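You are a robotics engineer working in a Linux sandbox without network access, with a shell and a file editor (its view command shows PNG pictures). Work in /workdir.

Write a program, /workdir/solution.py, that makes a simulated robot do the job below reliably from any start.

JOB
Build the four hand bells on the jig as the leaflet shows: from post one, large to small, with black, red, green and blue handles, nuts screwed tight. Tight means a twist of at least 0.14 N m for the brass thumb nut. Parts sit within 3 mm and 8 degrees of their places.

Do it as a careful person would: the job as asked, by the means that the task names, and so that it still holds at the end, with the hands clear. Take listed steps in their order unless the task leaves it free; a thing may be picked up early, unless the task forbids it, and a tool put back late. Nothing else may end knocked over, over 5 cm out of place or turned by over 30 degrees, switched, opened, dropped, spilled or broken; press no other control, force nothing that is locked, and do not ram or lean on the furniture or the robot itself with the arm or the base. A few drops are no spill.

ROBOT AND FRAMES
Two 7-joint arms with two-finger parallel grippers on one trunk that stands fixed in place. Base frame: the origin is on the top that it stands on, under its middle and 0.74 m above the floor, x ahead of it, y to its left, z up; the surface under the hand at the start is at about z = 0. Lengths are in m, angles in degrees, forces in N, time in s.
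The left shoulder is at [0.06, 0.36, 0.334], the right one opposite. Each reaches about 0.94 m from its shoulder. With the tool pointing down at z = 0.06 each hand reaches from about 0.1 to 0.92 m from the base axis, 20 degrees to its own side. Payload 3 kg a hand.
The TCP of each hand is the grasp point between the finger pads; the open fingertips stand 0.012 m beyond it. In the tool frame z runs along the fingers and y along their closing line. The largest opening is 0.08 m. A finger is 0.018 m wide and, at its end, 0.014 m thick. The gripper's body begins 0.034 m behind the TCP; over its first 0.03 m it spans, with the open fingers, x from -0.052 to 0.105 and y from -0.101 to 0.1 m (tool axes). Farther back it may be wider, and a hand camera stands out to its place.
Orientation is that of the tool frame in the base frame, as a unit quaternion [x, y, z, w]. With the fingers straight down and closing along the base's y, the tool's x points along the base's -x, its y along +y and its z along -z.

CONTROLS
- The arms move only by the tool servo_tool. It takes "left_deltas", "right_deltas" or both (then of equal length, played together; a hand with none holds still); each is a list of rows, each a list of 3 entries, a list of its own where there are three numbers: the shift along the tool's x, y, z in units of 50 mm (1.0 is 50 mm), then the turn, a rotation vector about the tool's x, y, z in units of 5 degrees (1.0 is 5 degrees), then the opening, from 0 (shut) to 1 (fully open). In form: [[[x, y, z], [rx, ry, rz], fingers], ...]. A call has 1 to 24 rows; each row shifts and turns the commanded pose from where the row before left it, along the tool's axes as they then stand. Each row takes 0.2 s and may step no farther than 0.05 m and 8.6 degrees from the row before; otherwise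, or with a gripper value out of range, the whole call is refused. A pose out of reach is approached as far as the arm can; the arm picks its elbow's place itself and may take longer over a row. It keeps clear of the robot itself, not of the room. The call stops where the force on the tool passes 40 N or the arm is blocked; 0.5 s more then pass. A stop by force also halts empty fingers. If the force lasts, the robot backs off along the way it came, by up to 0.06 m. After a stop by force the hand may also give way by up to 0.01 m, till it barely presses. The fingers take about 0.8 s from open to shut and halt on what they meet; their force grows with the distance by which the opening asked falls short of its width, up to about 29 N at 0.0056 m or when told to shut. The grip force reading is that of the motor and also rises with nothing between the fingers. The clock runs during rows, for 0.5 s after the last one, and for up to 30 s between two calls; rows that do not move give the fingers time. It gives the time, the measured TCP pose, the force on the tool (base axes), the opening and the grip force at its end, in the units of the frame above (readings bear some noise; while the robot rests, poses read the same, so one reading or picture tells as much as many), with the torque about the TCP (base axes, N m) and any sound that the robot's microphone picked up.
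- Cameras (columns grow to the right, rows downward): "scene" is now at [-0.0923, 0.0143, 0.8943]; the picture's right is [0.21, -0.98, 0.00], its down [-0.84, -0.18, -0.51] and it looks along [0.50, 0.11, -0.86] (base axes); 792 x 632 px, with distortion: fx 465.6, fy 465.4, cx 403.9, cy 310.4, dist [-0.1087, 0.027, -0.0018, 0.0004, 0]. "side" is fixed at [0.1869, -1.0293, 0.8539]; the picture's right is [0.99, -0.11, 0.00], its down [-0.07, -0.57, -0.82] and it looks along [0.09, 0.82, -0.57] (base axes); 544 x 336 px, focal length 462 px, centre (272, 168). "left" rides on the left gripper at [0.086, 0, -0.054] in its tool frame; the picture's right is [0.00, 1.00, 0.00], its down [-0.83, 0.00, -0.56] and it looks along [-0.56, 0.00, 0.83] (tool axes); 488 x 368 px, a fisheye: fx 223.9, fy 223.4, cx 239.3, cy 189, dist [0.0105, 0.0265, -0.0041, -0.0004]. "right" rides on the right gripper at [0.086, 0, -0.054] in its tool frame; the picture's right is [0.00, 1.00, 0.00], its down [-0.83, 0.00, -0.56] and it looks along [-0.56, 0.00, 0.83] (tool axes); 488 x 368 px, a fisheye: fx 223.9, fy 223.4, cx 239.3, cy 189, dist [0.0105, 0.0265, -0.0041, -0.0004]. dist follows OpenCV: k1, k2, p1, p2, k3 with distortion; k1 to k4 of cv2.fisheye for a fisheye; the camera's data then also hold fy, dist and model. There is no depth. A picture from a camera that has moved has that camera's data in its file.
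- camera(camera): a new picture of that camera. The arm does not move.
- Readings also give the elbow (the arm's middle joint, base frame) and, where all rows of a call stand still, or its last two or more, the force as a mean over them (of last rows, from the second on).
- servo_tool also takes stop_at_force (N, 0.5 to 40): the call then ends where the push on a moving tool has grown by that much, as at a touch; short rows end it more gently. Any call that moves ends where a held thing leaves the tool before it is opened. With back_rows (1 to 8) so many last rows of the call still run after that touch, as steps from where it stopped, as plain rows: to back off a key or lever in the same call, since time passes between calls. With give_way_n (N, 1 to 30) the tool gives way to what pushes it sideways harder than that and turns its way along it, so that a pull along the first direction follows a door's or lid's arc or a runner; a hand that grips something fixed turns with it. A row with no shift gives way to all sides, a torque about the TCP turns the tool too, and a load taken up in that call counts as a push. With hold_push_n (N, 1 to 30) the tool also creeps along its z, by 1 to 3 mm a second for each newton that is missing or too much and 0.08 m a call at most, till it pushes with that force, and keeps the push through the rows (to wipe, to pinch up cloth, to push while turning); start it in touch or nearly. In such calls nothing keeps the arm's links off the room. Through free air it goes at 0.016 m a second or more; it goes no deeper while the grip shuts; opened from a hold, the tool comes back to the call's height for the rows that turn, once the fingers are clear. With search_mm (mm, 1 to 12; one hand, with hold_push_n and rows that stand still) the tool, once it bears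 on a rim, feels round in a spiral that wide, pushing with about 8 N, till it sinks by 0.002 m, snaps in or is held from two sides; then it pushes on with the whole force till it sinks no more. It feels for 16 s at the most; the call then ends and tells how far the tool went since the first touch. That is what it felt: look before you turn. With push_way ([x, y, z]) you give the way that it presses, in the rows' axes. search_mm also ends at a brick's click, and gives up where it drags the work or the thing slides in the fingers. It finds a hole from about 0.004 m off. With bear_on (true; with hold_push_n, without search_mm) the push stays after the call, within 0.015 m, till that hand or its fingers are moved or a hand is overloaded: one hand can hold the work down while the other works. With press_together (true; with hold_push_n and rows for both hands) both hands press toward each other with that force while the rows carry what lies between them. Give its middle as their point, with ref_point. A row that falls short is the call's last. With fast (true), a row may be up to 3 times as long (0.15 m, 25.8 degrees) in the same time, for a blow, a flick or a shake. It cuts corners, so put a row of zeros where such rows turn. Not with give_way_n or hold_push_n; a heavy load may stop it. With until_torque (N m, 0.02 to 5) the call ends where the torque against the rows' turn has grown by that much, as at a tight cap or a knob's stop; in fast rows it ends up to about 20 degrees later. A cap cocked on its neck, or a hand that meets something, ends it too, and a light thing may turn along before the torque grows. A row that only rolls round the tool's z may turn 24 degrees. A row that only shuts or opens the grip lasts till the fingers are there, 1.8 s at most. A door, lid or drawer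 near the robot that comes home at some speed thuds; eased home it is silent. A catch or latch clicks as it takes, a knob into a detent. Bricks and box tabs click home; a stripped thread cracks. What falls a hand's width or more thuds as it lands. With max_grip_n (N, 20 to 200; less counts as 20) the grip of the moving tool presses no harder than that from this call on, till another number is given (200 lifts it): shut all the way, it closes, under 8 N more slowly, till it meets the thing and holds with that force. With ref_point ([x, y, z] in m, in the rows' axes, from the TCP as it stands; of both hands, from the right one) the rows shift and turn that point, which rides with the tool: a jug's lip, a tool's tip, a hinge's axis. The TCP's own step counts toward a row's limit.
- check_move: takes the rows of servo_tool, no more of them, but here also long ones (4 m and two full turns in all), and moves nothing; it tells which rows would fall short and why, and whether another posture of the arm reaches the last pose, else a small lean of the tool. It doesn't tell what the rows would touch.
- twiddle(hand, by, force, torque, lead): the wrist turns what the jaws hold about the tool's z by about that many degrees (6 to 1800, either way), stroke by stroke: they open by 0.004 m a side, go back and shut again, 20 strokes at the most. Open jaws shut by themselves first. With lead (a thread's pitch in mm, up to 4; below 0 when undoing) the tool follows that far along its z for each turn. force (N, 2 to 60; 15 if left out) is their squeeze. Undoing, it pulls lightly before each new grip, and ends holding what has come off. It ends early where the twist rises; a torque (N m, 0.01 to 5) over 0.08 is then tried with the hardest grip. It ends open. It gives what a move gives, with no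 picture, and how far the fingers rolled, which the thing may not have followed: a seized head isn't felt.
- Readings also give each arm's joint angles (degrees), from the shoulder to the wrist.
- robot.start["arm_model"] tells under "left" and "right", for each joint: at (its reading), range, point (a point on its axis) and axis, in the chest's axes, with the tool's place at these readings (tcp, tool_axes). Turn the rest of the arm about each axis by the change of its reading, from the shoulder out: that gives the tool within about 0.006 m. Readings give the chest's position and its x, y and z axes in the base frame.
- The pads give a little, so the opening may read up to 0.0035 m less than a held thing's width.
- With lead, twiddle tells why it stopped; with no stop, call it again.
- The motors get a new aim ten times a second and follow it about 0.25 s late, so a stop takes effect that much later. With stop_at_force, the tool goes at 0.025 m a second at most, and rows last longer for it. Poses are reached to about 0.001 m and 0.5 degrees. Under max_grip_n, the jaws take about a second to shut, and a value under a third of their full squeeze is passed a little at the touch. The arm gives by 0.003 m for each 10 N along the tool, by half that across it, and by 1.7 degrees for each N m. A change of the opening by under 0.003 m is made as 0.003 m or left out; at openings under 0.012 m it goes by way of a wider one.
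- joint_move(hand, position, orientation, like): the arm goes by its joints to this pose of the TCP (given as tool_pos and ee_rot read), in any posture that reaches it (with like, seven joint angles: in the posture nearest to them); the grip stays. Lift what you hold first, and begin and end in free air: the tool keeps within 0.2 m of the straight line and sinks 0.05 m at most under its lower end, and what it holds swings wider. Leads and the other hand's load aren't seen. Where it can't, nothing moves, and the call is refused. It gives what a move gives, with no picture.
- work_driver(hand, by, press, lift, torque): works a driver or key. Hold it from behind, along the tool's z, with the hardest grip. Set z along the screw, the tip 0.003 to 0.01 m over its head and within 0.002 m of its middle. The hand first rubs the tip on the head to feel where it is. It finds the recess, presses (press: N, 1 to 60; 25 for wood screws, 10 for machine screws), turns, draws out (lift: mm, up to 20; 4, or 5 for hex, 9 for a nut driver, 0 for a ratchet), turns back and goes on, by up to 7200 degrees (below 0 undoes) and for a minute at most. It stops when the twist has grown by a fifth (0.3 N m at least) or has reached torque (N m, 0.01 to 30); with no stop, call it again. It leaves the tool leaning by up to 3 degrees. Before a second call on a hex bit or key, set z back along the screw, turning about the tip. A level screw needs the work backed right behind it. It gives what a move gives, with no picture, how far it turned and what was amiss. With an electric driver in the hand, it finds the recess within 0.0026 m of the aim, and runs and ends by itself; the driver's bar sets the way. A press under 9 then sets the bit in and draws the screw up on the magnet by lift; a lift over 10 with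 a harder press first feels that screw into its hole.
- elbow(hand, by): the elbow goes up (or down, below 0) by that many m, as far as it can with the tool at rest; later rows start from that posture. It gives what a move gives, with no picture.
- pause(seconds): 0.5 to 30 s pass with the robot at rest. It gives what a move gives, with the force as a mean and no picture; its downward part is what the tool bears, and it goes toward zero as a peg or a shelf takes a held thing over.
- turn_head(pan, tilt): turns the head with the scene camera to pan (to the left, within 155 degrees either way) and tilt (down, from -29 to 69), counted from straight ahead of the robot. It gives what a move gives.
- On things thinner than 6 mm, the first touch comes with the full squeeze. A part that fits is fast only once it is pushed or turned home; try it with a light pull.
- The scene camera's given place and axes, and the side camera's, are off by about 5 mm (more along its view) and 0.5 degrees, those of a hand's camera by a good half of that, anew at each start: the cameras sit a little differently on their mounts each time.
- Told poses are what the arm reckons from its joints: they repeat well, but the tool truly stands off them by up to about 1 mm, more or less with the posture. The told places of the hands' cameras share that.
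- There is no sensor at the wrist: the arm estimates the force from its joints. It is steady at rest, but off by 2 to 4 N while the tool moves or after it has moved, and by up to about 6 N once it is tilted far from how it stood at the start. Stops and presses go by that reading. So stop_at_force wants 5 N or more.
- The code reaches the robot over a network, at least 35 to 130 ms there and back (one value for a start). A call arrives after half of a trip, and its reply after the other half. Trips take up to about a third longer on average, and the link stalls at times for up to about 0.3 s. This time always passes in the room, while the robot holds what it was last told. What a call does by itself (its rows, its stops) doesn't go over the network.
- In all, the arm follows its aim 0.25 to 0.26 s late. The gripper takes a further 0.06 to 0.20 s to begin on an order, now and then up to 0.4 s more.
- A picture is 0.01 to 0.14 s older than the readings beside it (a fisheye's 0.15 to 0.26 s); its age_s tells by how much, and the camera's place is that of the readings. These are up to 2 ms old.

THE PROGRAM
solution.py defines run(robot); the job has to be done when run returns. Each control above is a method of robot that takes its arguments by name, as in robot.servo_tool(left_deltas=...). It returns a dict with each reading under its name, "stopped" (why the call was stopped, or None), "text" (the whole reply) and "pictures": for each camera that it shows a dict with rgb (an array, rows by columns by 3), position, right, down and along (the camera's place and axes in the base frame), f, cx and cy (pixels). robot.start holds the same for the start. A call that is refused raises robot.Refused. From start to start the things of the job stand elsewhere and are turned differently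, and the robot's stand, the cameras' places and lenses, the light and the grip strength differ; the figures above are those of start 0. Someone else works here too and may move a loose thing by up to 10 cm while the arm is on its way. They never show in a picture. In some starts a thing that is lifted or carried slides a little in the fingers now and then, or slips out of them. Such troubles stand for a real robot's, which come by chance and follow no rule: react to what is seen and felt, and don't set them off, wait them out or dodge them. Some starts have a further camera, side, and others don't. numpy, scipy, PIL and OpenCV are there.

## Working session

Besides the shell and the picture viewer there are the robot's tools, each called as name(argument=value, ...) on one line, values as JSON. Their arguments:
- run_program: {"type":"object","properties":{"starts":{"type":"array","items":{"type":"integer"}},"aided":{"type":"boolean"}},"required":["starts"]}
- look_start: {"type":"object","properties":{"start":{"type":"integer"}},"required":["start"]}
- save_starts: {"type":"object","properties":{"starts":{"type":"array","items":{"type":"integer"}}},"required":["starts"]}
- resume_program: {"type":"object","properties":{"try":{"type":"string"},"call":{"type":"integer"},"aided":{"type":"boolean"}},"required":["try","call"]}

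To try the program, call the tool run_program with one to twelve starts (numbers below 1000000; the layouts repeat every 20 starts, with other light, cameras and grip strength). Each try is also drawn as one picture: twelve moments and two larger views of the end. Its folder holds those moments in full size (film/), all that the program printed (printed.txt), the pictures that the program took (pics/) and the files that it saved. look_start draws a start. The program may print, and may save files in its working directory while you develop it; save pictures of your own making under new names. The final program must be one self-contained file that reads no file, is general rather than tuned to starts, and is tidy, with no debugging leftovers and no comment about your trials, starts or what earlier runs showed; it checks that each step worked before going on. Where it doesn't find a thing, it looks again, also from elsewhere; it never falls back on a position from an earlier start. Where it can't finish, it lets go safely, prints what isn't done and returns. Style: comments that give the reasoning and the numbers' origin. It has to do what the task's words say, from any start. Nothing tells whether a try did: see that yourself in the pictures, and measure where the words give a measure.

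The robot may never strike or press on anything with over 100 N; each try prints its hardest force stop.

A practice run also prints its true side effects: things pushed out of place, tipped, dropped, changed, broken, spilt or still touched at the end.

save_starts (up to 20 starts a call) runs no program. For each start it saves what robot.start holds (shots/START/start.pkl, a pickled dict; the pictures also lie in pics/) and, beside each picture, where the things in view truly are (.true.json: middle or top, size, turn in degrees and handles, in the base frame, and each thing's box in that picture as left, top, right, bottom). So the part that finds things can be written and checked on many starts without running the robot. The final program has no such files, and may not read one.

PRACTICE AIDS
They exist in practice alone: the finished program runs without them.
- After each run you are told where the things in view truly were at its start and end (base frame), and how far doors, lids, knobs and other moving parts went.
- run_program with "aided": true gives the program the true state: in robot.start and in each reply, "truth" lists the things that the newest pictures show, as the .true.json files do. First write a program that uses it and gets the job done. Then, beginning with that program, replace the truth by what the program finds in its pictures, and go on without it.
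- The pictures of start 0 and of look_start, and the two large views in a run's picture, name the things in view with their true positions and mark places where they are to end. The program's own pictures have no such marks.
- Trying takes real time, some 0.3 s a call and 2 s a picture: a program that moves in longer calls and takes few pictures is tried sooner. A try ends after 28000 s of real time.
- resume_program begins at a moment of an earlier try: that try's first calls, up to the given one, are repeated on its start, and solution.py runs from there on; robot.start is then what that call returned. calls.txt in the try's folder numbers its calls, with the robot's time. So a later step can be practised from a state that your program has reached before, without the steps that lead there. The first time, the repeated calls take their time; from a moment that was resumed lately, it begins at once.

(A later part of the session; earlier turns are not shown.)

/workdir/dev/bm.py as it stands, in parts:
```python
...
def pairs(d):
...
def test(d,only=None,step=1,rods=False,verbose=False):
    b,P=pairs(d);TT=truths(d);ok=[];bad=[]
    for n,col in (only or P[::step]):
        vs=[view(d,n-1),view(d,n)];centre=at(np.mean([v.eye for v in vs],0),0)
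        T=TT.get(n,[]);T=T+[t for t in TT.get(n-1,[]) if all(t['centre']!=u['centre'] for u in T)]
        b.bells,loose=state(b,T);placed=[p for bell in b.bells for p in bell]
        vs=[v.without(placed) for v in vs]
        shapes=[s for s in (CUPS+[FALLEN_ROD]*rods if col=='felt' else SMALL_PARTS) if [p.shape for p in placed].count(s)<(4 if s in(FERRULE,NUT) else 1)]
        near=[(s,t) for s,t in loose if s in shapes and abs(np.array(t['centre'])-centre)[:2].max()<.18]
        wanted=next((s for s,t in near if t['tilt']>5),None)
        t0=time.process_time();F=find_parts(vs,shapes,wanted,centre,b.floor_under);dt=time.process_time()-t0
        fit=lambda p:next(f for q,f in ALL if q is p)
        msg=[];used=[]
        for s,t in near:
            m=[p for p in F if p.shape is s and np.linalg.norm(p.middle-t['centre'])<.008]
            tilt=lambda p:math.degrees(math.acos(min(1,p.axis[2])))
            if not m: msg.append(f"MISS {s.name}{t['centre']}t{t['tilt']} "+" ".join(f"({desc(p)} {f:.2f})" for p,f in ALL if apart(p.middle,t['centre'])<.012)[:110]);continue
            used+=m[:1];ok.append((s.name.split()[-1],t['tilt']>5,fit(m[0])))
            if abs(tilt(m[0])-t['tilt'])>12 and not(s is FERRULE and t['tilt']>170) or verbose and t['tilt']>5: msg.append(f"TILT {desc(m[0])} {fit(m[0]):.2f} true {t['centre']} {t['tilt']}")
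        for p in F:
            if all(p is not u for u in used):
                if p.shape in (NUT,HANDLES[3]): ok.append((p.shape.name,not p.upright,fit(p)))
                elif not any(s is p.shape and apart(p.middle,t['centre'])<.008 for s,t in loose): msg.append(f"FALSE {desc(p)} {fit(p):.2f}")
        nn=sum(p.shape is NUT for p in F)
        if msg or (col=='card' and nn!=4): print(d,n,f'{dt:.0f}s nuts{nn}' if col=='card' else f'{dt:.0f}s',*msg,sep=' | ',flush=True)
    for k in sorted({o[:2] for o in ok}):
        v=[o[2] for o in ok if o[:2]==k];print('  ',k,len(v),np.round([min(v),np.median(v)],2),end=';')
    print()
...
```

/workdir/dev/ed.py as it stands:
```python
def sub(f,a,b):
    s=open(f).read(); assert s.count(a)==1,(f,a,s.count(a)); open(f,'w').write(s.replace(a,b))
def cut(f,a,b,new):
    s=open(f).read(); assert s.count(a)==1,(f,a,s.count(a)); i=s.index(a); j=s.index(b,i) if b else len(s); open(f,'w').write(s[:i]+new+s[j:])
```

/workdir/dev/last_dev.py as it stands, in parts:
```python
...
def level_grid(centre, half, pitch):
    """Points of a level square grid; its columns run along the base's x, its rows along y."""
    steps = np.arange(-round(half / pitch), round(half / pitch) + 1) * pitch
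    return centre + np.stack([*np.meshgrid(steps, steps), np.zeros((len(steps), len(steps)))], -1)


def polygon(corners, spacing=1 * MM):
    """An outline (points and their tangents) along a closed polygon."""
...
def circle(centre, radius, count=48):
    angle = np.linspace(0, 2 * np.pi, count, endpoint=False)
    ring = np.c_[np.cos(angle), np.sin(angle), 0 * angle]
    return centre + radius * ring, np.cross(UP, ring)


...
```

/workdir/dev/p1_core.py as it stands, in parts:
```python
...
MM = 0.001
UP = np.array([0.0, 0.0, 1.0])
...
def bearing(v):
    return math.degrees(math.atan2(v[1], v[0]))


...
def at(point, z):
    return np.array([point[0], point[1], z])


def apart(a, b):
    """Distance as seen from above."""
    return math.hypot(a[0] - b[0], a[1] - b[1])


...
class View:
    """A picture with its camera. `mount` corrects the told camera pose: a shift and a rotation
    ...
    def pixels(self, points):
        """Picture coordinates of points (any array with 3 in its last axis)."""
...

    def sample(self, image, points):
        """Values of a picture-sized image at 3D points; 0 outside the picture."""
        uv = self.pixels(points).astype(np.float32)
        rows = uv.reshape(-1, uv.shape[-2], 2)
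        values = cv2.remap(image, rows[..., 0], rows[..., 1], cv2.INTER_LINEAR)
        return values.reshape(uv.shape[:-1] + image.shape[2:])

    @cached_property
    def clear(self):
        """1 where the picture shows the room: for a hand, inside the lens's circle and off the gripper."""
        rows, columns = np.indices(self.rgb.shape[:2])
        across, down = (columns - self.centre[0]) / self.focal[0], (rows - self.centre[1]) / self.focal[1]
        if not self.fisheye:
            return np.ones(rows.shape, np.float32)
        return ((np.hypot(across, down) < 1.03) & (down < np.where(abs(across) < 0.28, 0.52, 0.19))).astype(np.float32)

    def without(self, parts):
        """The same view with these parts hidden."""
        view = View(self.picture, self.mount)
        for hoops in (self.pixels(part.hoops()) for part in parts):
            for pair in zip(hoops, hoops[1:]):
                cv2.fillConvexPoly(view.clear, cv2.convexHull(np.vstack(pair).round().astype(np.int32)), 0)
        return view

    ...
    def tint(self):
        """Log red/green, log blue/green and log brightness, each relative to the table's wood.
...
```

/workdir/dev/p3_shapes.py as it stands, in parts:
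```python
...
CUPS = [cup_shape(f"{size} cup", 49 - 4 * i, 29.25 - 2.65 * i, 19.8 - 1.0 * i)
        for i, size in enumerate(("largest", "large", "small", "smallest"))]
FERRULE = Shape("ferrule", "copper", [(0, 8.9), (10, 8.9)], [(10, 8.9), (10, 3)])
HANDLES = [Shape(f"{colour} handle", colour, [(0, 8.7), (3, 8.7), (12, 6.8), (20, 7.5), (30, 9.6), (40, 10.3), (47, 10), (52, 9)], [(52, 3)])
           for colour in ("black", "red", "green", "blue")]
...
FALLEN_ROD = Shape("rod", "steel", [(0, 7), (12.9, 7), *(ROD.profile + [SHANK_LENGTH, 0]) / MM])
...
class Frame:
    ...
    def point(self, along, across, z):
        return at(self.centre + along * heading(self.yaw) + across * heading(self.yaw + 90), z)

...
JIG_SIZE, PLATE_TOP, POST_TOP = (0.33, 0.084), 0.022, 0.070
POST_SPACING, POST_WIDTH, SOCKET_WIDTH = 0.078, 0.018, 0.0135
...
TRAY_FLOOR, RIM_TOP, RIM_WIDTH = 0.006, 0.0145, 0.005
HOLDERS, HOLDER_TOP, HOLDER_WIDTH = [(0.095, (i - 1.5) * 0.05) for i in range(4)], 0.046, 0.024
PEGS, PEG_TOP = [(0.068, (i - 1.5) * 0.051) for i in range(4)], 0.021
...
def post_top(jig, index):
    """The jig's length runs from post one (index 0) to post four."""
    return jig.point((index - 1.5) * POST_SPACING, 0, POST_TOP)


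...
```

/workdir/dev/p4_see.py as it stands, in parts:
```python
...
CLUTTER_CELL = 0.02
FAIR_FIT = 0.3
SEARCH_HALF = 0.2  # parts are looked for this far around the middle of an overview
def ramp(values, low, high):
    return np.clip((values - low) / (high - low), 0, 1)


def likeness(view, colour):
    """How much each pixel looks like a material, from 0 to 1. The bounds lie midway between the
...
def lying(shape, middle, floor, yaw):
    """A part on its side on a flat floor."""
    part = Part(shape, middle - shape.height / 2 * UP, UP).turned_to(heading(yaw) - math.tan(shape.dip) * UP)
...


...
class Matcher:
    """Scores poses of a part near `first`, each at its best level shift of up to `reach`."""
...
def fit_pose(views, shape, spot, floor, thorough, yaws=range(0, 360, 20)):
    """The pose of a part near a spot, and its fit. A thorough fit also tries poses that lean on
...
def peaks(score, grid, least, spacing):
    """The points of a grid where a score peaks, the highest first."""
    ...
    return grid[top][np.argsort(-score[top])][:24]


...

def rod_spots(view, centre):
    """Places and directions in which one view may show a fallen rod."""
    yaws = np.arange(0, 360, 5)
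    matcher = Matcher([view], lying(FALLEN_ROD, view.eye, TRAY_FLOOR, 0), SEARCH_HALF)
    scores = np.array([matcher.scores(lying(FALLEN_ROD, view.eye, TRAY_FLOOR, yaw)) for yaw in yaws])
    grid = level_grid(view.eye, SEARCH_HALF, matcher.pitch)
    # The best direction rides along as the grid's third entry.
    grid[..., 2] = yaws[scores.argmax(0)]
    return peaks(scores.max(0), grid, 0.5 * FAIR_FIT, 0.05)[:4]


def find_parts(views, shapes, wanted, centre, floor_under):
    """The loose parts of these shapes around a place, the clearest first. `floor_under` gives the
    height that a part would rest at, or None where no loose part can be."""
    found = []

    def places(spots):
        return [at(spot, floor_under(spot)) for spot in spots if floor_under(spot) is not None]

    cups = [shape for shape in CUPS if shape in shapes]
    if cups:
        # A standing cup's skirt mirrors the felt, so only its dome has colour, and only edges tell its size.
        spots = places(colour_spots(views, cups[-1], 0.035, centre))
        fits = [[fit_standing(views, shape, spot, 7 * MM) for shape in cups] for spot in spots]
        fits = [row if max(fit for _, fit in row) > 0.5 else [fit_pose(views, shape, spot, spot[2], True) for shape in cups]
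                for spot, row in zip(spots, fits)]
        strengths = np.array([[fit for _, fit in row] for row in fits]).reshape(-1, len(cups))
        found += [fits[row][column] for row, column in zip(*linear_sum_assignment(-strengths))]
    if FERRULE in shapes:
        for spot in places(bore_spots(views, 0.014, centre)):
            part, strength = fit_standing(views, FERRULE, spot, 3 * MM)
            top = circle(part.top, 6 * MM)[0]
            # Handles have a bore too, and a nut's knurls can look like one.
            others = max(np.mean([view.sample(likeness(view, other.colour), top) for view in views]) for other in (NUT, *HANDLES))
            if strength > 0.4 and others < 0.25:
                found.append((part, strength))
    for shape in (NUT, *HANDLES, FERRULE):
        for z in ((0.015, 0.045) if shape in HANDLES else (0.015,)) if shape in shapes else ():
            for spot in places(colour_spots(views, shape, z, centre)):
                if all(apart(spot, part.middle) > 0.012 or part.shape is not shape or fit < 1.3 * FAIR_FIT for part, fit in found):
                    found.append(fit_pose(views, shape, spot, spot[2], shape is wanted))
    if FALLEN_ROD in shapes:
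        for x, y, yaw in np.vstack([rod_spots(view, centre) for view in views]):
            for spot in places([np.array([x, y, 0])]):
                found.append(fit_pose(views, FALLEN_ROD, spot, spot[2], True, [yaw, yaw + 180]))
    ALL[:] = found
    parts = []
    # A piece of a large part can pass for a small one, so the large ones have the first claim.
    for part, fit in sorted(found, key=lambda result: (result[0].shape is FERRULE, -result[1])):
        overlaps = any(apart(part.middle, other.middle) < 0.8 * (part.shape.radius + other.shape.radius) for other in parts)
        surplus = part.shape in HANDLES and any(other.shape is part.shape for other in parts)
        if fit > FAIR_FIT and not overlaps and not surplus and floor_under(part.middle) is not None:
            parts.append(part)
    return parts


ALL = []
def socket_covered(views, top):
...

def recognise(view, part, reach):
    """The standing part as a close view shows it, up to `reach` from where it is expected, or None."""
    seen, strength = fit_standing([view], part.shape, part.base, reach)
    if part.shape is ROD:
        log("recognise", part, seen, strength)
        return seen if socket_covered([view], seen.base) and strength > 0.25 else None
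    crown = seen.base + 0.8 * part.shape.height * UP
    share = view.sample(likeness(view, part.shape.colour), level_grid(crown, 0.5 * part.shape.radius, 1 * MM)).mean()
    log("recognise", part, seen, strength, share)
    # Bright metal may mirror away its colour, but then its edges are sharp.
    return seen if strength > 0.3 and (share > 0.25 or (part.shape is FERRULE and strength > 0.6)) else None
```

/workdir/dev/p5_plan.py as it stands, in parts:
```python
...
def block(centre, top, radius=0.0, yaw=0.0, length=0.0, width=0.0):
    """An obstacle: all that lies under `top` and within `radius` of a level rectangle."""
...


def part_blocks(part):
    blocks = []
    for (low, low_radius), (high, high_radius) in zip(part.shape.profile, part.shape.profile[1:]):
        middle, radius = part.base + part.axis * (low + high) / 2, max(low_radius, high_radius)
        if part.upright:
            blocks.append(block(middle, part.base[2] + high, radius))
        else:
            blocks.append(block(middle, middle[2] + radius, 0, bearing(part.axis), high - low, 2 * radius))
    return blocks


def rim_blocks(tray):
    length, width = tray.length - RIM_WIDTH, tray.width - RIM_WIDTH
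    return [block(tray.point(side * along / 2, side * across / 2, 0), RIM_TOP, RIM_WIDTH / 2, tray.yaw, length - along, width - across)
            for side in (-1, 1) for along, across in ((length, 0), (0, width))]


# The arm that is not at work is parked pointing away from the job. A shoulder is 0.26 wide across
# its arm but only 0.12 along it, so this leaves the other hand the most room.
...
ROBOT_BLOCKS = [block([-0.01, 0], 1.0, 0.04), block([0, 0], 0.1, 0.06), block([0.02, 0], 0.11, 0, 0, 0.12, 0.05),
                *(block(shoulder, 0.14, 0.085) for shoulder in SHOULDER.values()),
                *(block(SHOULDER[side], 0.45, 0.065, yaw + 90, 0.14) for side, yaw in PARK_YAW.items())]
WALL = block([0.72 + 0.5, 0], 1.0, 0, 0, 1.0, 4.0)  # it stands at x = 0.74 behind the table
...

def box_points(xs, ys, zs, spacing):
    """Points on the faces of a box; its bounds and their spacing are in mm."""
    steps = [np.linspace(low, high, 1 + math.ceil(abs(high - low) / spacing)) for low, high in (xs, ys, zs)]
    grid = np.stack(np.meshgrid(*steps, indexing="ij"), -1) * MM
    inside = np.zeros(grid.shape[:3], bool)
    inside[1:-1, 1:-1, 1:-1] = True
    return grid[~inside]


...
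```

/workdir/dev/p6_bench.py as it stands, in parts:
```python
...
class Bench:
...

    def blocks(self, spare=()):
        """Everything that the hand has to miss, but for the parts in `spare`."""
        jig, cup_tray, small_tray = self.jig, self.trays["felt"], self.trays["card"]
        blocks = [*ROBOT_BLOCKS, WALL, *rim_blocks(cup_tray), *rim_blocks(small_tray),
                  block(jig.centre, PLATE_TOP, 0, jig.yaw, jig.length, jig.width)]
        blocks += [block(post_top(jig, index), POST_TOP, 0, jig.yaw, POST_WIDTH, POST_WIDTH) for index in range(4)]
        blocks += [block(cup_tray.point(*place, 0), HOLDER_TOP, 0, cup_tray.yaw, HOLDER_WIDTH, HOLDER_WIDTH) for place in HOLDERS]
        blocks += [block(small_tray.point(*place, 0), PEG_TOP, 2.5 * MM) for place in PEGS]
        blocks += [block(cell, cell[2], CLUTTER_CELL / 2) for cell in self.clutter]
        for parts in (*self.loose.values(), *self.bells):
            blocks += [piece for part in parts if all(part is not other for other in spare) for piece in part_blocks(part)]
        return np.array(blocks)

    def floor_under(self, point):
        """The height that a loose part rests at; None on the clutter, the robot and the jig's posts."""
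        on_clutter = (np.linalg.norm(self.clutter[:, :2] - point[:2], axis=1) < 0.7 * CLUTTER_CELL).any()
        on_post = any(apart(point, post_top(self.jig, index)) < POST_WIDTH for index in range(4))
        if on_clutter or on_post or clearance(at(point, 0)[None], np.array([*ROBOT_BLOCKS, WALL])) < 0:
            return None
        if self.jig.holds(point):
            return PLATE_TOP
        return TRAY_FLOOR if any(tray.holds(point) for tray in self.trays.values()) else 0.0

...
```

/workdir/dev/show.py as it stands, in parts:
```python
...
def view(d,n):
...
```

View /workdir/dev/a.png

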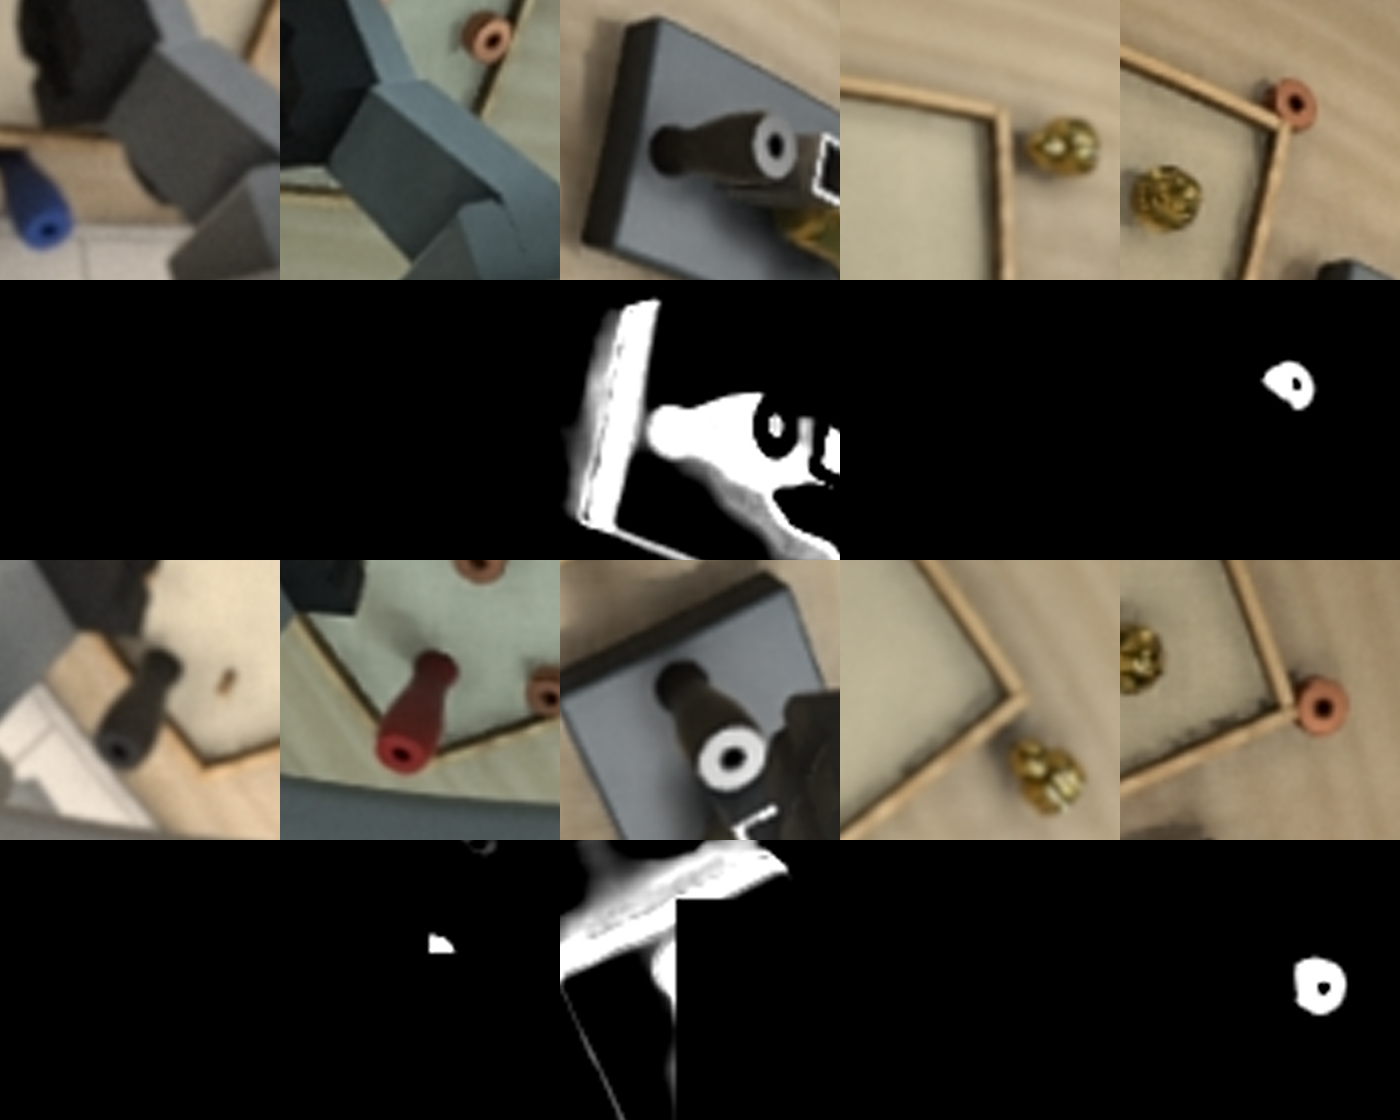

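```bash
cd /workdir/dev; python - <<'E'
from ed import *
sub('p4_see.py','''            if strength > 0.4 and others < 0.25:''','''            coppery = max(view.sample(np.maximum(likeness(view, "copper"), ramp(view.tint[..., 2], 0.2, 0.4)), top).mean() for view in views)
            if strength > 0.4 and others < 0.25 < coppery:''')
sub('p4_see.py','''        surplus = part.shape in HANDLES and any(other.shape is part.shape for other in parts)
        if fit > FAIR_FIT and not overlaps and not surplus and''','''        if fit > FAIR_FIT and not overlaps and''')
sub('p4_see.py','> 0.5 else [fit_pose','> 0.6 else [fit_pose')
E
cat > t.py <<'E'
from bm import *
d=sys.argv[1]
b,P=pairs(d)
ns={'024_start1':[16,18,21,23,26,28,31,33,38,43,48,90,92,98,100],'024_start2':[16,18,21,23,26,28,31,33,38,43,87,89,97],'025_start4':[18,20,22,25,34,43]}[d]
test(d,[(n,'felt') for n in ns],rods=True,verbose=True)
E
(python t.py 024_start1 > o1.txt 2>&1 & (python t.py 024_start2; python t.py 025_start4) > o2.txt 2>&1; wait); cat o1.txt o2.txt | cut -c1-520; grep -a "^c4[6-9][0-9] \|^c50[0-9] " ../runs/023_start14/log.txt | cut -c1-200 | grep -a "chosen\|stock"
```

```text
024_start1 | 16 | 17s | TILT rod[347 147   7]y-92t96 0.35 true [0.349, 0.148, 0.007] 96 | FALSE rod[328 379  13]y-0t96 0.30
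024_start1 | 18 | 11s | FALSE rod[292 352   8]y-178t94 0.37 | FALSE rod[439 438  21]y-32t115 0.32 | FALSE rod[448 501  21]y-8t115 0.31
024_start1 | 21 | 11s | MISS rod[0.336, 0.193, 0.025]t66  | TILT rod[349 145   7]y-90t96 0.37 true [0.35, 0.145, 0.007] 96
024_start1 | 23 | 11s | FALSE rod[292 352   8]y-178t96 0.36
024_start1 | 26 | 17s | TILT rod[367 273   7]y-93t96 0.46 true [0.367, 0.276, 0.007] 96 | MISS rod[0.336, 0.193, 0.025]t66  | FALSE rod[432 442  13]y-88t96 0.32 | FALSE rod[433 469  13]y-88t96 0.32
024_start1 | 28 | 11s | FALSE rod[292 352   8]y-178t96 0.36
024_start1 | 31 | 11s | TILT rod[348 392  13]y-92t96 0.49 true [0.348, 0.392, 0.016] 90 | TILT rod[367 273   7]y-93t96 0.48 true [0.367, 0.276, 0.007] 96
024_start1 | 33 | 11s | TILT rod[349 391  13]y-90t96 0.48 true [0.348, 0.392, 0.016] 90 | FALSE rod[292 351   5]y-178t96 0.37
024_start1 | 38 | 11s | TILT rod[349 388  13]y-90t96 0.49 true [0.348, 0.392, 0.016] 90 | FALSE rod[292 350   5]y-178t96 0.36
024_start1 | 43 | 11s | TILT rod[349 391  13]y-90t96 0.46 true [0.348, 0.392, 0.016] 90 | FALSE rod[292 354  11]y-178t94 0.36
024_start1 | 48 | 13s | TILT rod[349 391  13]y-90t96 0.46 true [0.348, 0.392, 0.016] 90 | TILT small cup[298 456  26]y46t100 0.55 true [0.297, 0.457, 0.025] 102 | FALSE rod[292 351   5]y-178t96 0.36
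024_start1 | 90 | 14s | MISS largest cup[0.295, 0.157, 0.05]t8  | TILT rod[367 276   7]y-91t96 0.34 true [0.367, 0.276, 0.007] 96 | MISS large cup[0.298, 0.106, 0.046]t96 (small cup[296 104  53]y-90t86 0.51) | MISS rod[0.363, 0.222, 0.019]t78  | TILT rod[349 145   7]y-88t96 0.32 true [0.349, 0.144, 0.007] 96 | FALSE small cup[296 104  53]y-90t86 0.51
024_start1 | 92 | 13s | MISS rod[0.348, 0.392, 0.016]t90 (rod[352 397   7]y-91t96 0.50) (rod[352 398   7]y-93t91 0.50) | MISS largest cup[0.295, 0.157, 0.05]t8  | MISS rod[0.367, 0.276, 0.007]t96 (rod[367 275   7]y-93t96 0.28) | MISS rod[0.363, 0.222, 0.019]t78  | TILT small cup[297 457  26]y46t100 0.53 true [0.297, 0.457, 0.025] 102 | MISS rod[0.349, 0.144, 0.007]t96  | FALSE rod[317 379  13]y178t96 0.32
024_start1 | 98 | 14s | MISS largest cup[0.295, 0.157, 0.05]t8  | MISS rod[0.367, 0.276, 0.007]t96 (rod[365 268   7]y92t96 0.25) | TILT large cup[297 105  47]y-88t93 0.57 true [0.298, 0.106, 0.046] 96 | MISS rod[0.363, 0.222, 0.019]t78 (rod[360 227   7]y158t96 0.24) | TILT rod[347 145   7]y-87t96 0.36 true [0.349, 0.144, 0.007] 96 | FALSE rod[334  94  11]y87t86 0.36 | FALSE rod[341  79  29]y92t96 0.32
024_start1 | 100 | 17s | MISS rod[0.348, 0.392, 0.016]t90 (rod[347 394  13]y-97t96 0.25) | MISS largest cup[0.295, 0.157, 0.05]t8  | TILT rod[367 274   7]y-92t96 0.46 true [0.367, 0.276, 0.007] 96 | TILT rod[362 222  21]y167t87 0.39 true [0.363, 0.222, 0.019] 78 | MISS small cup[0.297, 0.457, 0.025]t102 (smallest cup[298 458  24]y44t98 0.27) | MISS rod[0.349, 0.144, 0.007]t96 (rod[343 152  29]y-92t96 0.34) | FALSE rod[343 152  29]y-92t96 0.34 | FALSE rod[343 197  29]y-92t96 0.33
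   ('cup', False) 30 [0.37 0.67];   ('cup', True) 3 [0.53 0.55];   ('rod', True) 14 [0.32 0.46];
024_start2 | 16 | 12s | MISS rod[0.32, 0.139, 0.029]t96  | FALSE rod[298 390  13]y4t96 0.30 | FALSE rod[382 381  24]y178t94 0.30
024_start2 | 18 | 12s | FALSE rod[461 452  22]y-29t115 0.34
024_start2 | 21 | 21s | TILT rod[348 287   7]y-85t96 0.40 true [0.349, 0.287, 0.007] 96
024_start2 | 23 | 11s | FALSE rod[291 352   7]y-178t96 0.34
024_start2 | 26 | 15s | TILT rod[294 382  21]y35t89 0.37 true [0.295, 0.384, 0.016] 79 | TILT rod[349 286   7]y-87t96 0.38 true [0.349, 0.287, 0.007] 96 | FALSE rod[261 388  13]y178t96 0.31
024_start2 | 28 | 11s | TILT rod[295 383  19]y32t82 0.37 true [0.295, 0.384, 0.016] 79
024_start2 | 31 | 15s | TILT rod[382 252   7]y-93t96 0.41 true [0.383, 0.253, 0.007] 96 | TILT rod[294 381  22]y35t89 0.38 true [0.295, 0.384, 0.016] 79 | TILT rod[348 286   7]y-85t96 0.39 true [0.349, 0.287, 0.007] 96
024_start2 | 33 | 12s | TILT rod[295 383  18]y32t82 0.38 true [0.295, 0.384, 0.016] 79
024_start2 | 38 | 11s | MISS rod[0.295, 0.384, 0.016]t79 (rod[294 380   7]y32t96 0.25)
024_start2 | 43 | 11s | TILT rod[294 383  16]y34t77 0.33 true [0.295, 0.384, 0.016] 79
024_start2 | 87 | 16s | MISS rod[0.383, 0.253, 0.007]t96 (rod[383 255   7]y-95t96 0.42) | MISS rod[0.32, 0.139, 0.029]t96  | FALSE rod[382 266  12]y-100t84 0.42
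024_start2 | 89 | 18s | MISS rod[0.383, 0.253, 0.007]t96  | TILT rod[273 413  13]y-3t96 0.59 true [0.274, 0.413, 0.013] 96 | TILT rod[349 286   7]y-86t96 0.33 true [0.349, 0.287, 0.007] 96 | MISS small cup[0.333, 0.381, 0.036]t31 (small cup[335 380  28]y-15t139 0.40) | MISS rod[0.32, 0.139, 0.029]t96  | FALSE rod[233 388  13]y2t96 0.30
024_start2 | 97 | 19s | TILT rod[382 252   7]y-94t96 0.45 true [0.383, 0.253, 0.007] 96 | MISS largest cup[0.309, 0.346, 0.047]t0  | MISS large cup[0.287, 0.456, 0.029]t0 (largest cup[282 459  23]y0t0 0.23) | TILT rod[347 285   7]y-85t96 0.32 true [0.349, 0.287, 0.007] 96 | MISS small cup[0.333, 0.381, 0.036]t31 (smallest cup[337 388  18]y-54t98 0.18) | TILT rod[320 137  29]y-64t96 0.31 true [0.32, 0.139, 0.029] 96 | FALSE rod[343 235  29]y92t96 0.38 | FALSE rod[342  82  29]y-92t96 0.32
   ('cup', False) 33 [0.54 0.73];   ('rod', True) 14 [0.31 0.38];
025_start4 | 18 | 11s | MISS rod[0.412, 0.478, 0.042]t45 (rod[423 480  13]y2t96 0.29) | FALSE rod[293 351   5]y-178t96 0.36
025_start4 | 20 | 11s | MISS rod[0.412, 0.478, 0.042]t45 (rod[420 481  15]y2t105 0.32) | FALSE rod[293 352   7]y-178t96 0.35 | FALSE rod[420 481  15]y2t105 0.32
025_start4 | 22 | 11s | MISS rod[0.412, 0.478, 0.042]t45 (rod[423 480  13]y2t96 0.30) (rod[420 480  12]y3t106 0.34) | FALSE rod[292 353   7]y-178t96 0.35 | FALSE rod[420 480  12]y3t106 0.34 | FALSE rod[464 450  21]y-28t115 0.31
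025_start4 | 25 | 10s | MISS rod[0.36, 0.474, 0.013]t96 (rod[361 473  13]y153t96 0.55) (rod[361 473  13]y153t96 0.55) | TILT rod[428 501  13]y8t96 0.47 true [0.427, 0.502, 0.016] 90 | FALSE rod[293 351   5]y-178t96 0.37
025_start4 | 34 | 13s | TILT largest cup[393 618  38]y90t24 0.64 true [0.392, 0.619, 0.035] 25 | TILT rod[362 474  13]y152t96 0.55 true [0.361, 0.475, 0.013] 96 | TILT rod[429 502  13]y10t96 0.45 true [0.427, 0.502, 0.016] 90 | FALSE rod[292 352   7]y-178t96 0.34
025_start4 | 43 | 17s | TILT largest cup[392 618  38]y90t24 0.65 true [0.392, 0.619, 0.035] 25 | TILT large cup[369 342  27]y-150t17 0.54 true [0.369, 0.341, 0.021] 101 | TILT rod[361 475  13]y152t96 0.57 true [0.361, 0.475, 0.013] 96 | TILT rod[429 502  13]y10t96 0.46 true [0.427, 0.502, 0.017] 90 | FALSE rod[293 352   7]y-178t96 0.35
   ('cup', False) 21 [0.71 0.74];   ('cup', True) 3 [0.54 0.64];   ('rod', True) 5 [0.45 0.47];
c482 p76 stock (324.0,-122.5,0.0) 0.0000 nut@(230.0,-257.9,10.4)ax23/90 nut@(258.5,-96.5,6.0) nut@(258.5,-44.5,6.0) nut@(243.2,-157.5,16.4)ax134/90 green handle@(394.5,-200.5,6.0) red handle@(203.5,-2
c490 p78 stock (324.0,-122.5,0.0) 0.0000 nut@(259.0,-96.0,6.0) nut@(242.7,-157.9,16.4)ax131/90 nut@(259.0,-44.0,6.0) nut@(229.3,-257.8,10.4)ax20/90 green handle@(396.5,-199.0,6.0) blue handle@(445.0,-
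c499 p80 stock (324.0,-122.5,0.0) 0.0000 nut@(243.7,-157.5,16.4)ax134/90 nut@(259.5,-97.0,6.0) nut@(259.0,-44.5,6.0) red handle@(205.5,-31.0,0.0) green handle@(393.5,-199.5,6.0) nut@(229.3,-257.8,10.4
c507 p82 stock (324.0,-122.5,0.0) 0.0000 nut@(258.5,-44.0,6.0) nut@(258.5,-96.0,6.0) green handle@(393.5,-199.5,6.0) nut@(243.7,-157.5,16.4)ax134/90 nut@(259.5,-97.0,6.0) nut@(259.0,-44.5,6.0) red han
```

```bash
cd /workdir/dev; python - <<'E'
from ed import *
cut('p1_core.py','    def without(self, parts):','    @cached_property\n    def tint','')
sub('p5_plan.py','def box_points(','''def without(view, blocks):
    """The same view with these blocks hidden."""
    view = View(view.picture, view.mount)
    ring = circle(np.zeros(3), 1, 32)[0][1::2]
    for x, y, cos, sin, half_length, half_width, radius, top in blocks:
        corners = np.sign(ring) * [half_length, half_width, 0] + (radius + 1.5 * MM) * ring
        foot = polygon([x, y, 0] + corners @ [[cos, sin, 0], [-sin, cos, 0], UP], 0.01)[0]
        for loop in view.pixels(foot + np.linspace(0, top, 2 + round(top / (3 * MM)))[:, None, None] * UP):
            cv2.fillPoly(view.clear, [loop.round().astype(np.int32)], 0)
    return view


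def box_points(''')
cut('p5_plan.py','def part_blocks(','# The arm that is not','''def part_blocks(part):
    blocks = []
    sin, cos = abs(part.axis[2]), math.hypot(*part.axis[:2])
    for (low, low_radius), (high, high_radius) in zip(part.shape.profile, part.shape.profile[1:]):
        middle, radius = part.base + part.axis * (low + high) / 2, max(low_radius, high_radius)
        top = middle[2] + sin * (high - low) / 2 + cos * radius
        blocks.append(block(middle, top, sin * radius, bearing(part.axis), cos * (high - low), 2 * (1 - sin) * radius))
    return blocks


def rim_blocks(frame, top=RIM_TOP):
    length, width = frame.length - RIM_WIDTH, frame.width - RIM_WIDTH
    return [block(frame.point(side * along / 2, side * across / 2, 0), top, RIM_WIDTH / 2, frame.yaw, length - along, width - across)
            for side in (-1, 1) for along, across in ((length, 0), (0, width))]


''')
cut('p4_see.py','def rod_spots(','def find_parts(','')
cut('p4_see.py','    if FALLEN_ROD in shapes:','    ALL[:]','')
sub('p4_see.py','def recognise(','''def find_fallen_rods(views, floor_under):
    """The rods that lie about, the clearest first. Two views agree on so thin a thing only at its
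    true height, so each view is searched alone, and what it offers is then fitted in both."""
    yaws, found = np.arange(0, 360, 5), []
    for view in views:
        poses = [lying(FALLEN_ROD, view.eye, TRAY_FLOOR, yaw) for yaw in yaws]
        matcher = Matcher([view], poses[0], SEARCH_HALF)
        scores = np.array([matcher.scores(pose) for pose in poses])
        # The best direction at each place rides along as the grid's third entry.
        grid = np.dstack([level_grid(view.eye, SEARCH_HALF, matcher.pitch)[..., :2], yaws[scores.argmax(0)]])
        for *spot, yaw in peaks(scores.max(0), grid, 0.7 * FAIR_FIT, 0.05)[:3]:
            if (floor := floor_under(at(spot, 0))) is not None:
                found.append(fit_pose(views, FALLEN_ROD, at(spot, floor), floor, True, [yaw, yaw + 180]))
    return distinct(found, floor_under)


def recognise(''')
cut('p4_see.py','    ALL[:] = found','ALL = []','''    return distinct(found, floor_under)


''')
sub('p4_see.py','def find_parts(','''def distinct(found, floor_under):
    """The parts with a fair fit, the best first and one for each place. A piece of a large part can
    pass for a ferrule, so those have the last claim."""
    ALL[:] = found
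    parts = []
    for part, fit in sorted(found, key=lambda result: (result[0].shape is FERRULE, -result[1])):
        overlaps = any(apart(part.middle, other.middle) < 0.8 * (part.shape.radius + other.shape.radius) for other in parts)
        if fit > FAIR_FIT and not overlaps and floor_under(part.middle) is not None:
            parts.append(part)
    return parts


def find_parts(''')
cut('p6_bench.py','    def blocks(self','    def floor_under(','''    def fittings(self):
        """The blocks of the trays' rims, holders and pegs, and of the jig's edges and posts."""
        jig, cup_tray, small_tray = self.jig, self.trays["felt"], self.trays["card"]
        return [*rim_blocks(cup_tray), *rim_blocks(small_tray), *rim_blocks(jig, PLATE_TOP),
                *(block(post_top(jig, index), POST_TOP, 0, jig.yaw, POST_WIDTH, POST_WIDTH) for index in range(4)),
                *(block(cup_tray.point(*place, 0), HOLDER_TOP, 0, cup_tray.yaw, HOLDER_WIDTH, HOLDER_WIDTH) for place in HOLDERS),
                *(block(small_tray.point(*place, 0), PEG_TOP, 2.5 * MM) for place in PEGS)]

    def blocks(self, spare=()):
        """Everything that the hand has to miss, but for the parts in `spare`."""
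        blocks = [*ROBOT_BLOCKS, WALL, *self.fittings(), block(self.jig.centre, PLATE_TOP, 0, self.jig.yaw, *JIG_SIZE)]
        blocks += [block(cell, cell[2], CLUTTER_CELL / 2) for cell in self.clutter]
        for parts in (*self.loose.values(), *self.bells):
            blocks += [piece for part in parts if all(part is not other for other in spare) for piece in part_blocks(part)]
        return np.array(blocks)

    def masked(self, views, shape):
        """Views without the bells. For a rod, also without the fittings, whose long edges look like one."""
        hidden = [piece for bell in self.bells for part in bell for piece in part_blocks(part)]
        return [without(view, hidden + self.fittings() if shape is FALLEN_ROD else hidden) for view in views]

''')
sub('bm.py','vs=[v.without(placed) for v in vs]','vs=b.masked(vs,FALLEN_ROD if rods else None)')
sub('bm.py',"(CUPS+[FALLEN_ROD]*rods if","([FALLEN_ROD] if rods else CUPS if")
sub('bm.py',"F=find_parts(vs,shapes,wanted,centre,b.floor_under)","F=find_fallen_rods(vs,b.floor_under) if rods else find_parts(vs,shapes,wanted,centre,b.floor_under)")
E
sed -i 's/verbose=True/verbose=False/' t.py
(python t.py 024_start1 > o1.txt 2>&1 & (python t.py 024_start2; python t.py 025_start4) > o2.txt 2>&1; wait); cat o1.txt o2.txt | cut -c1-330
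```

```text
024_start1 | 21 | 5s | MISS rod[0.336, 0.193, 0.025]t66 
024_start1 | 26 | 7s | MISS rod[0.336, 0.193, 0.025]t66 
024_start1 | 90 | 7s | MISS rod[0.363, 0.222, 0.019]t78 (rod[367 226   7]y158t96 0.15) | MISS rod[0.349, 0.144, 0.007]t96 (rod[348 144   7]y-88t96 0.27) (rod[348 144   7]y-88t96 0.27)
024_start1 | 92 | 8s | MISS rod[0.348, 0.392, 0.016]t90 (rod[350 392  13]y-90t96 0.43) (rod[350 400  13]y-95t81 0.44) | MISS rod[0.367, 0.276, 0.007]t96 (rod[367 275   7]y-93t96 0.28) (rod[366 274   7]y-93t96 0.28) | MISS rod[0.363, 0.222, 0.019]t78  | MISS rod[0.349, 0.144, 0.007]t96 (rod[348 143   7]y-86t96 0.21) (rod[348 143 
024_start1 | 98 | 6s | MISS rod[0.367, 0.276, 0.007]t96 (rod[365 268   7]y92t96 0.26) | MISS rod[0.363, 0.222, 0.019]t78 (rod[360 227   7]y158t96 0.22) | MISS rod[0.349, 0.144, 0.007]t96 (rod[347 145   7]y-87t96 0.28)
024_start1 | 100 | 7s | MISS rod[0.348, 0.392, 0.016]t90 (rod[347 394  13]y-97t96 0.24) | MISS rod[0.349, 0.144, 0.007]t96 
   ('rod', True) 12 [0.32 0.43];
024_start2 | 16 | 3s | MISS rod[0.32, 0.139, 0.029]t96 
024_start2 | 28 | 6s | MISS rod[0.295, 0.384, 0.016]t79 (rod[293 379   7]y34t96 0.18)
024_start2 | 31 | 7s | MISS rod[0.295, 0.384, 0.016]t79 (rod[293 384  13]y39t96 0.26) (rod[292 384   7]y35t96 0.25)
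024_start2 | 33 | 6s | MISS rod[0.295, 0.384, 0.016]t79 (rod[292 380   7]y32t96 0.18)
024_start2 | 38 | 6s | MISS rod[0.295, 0.384, 0.016]t79 (rod[293 380   7]y30t96 0.16)
024_start2 | 43 | 6s | MISS rod[0.295, 0.384, 0.016]t79 (rod[296 383   7]y30t96 0.16)
024_start2 | 87 | 6s | MISS rod[0.383, 0.253, 0.007]t96 (rod[383 255   7]y-95t96 0.43) | MISS rod[0.32, 0.139, 0.029]t96  | FALSE rod[382 266  12]y-100t84 0.43
024_start2 | 89 | 6s | MISS rod[0.383, 0.253, 0.007]t96  | MISS rod[0.32, 0.139, 0.029]t96 
024_start2 | 97 | 6s | MISS rod[0.349, 0.287, 0.007]t96 (rod[348 284   7]y-85t96 0.29) (rod[347 285   7]y-85t96 0.29) | MISS rod[0.32, 0.139, 0.029]t96 
   ('rod', True) 8 [0.34 0.42];
025_start4 | 18 | 4s | MISS rod[0.412, 0.478, 0.042]t45 (rod[423 482  13]y6t96 0.17)
025_start4 | 20 | 4s | MISS rod[0.412, 0.478, 0.042]t45 
025_start4 | 22 | 5s | MISS rod[0.412, 0.478, 0.042]t45 (rod[423 482  13]y5t96 0.19)
   ('rod', True) 6 [0.38 0.47];
```

```bash
cd /workdir/dev; ls; wc -l p?_*.py; cat mk.sh
```

```text
a.png
b.png
base0.py
base1.py
bm.py
cam.py
dbg.py
dbg2.py
ed.py
exp.sh
frames.pkl
kin.py
last_dev.py
lay.py
lg.sh
lib.py
mk.sh
o1.txt
o2.txt
old
p1_core.py
p2_fit.py
p3_shapes.py
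p4_see.py
p5_plan.py
p6_bench.py
p7_job.py
sheet.py
show.py
survey_body.py
t.py
t2.py
t3.py
x.py
  340 p1_core.py
   82 p2_fit.py
  150 p3_shapes.py
  355 p4_see.py
  139 p5_plan.py
  175 p6_bench.py
  505 p7_job.py
 1746 total
#!/bin/bash
# usage: mk.sh [extra files]  -> builds ../solution.py from p[0-9]_*.py and the extras
cd /workdir/dev
( for p in p[0-9]_*.py "$@"; do cat $p; echo; echo; done ) > ../solution.py
python -m py_compile ../solution.py
```

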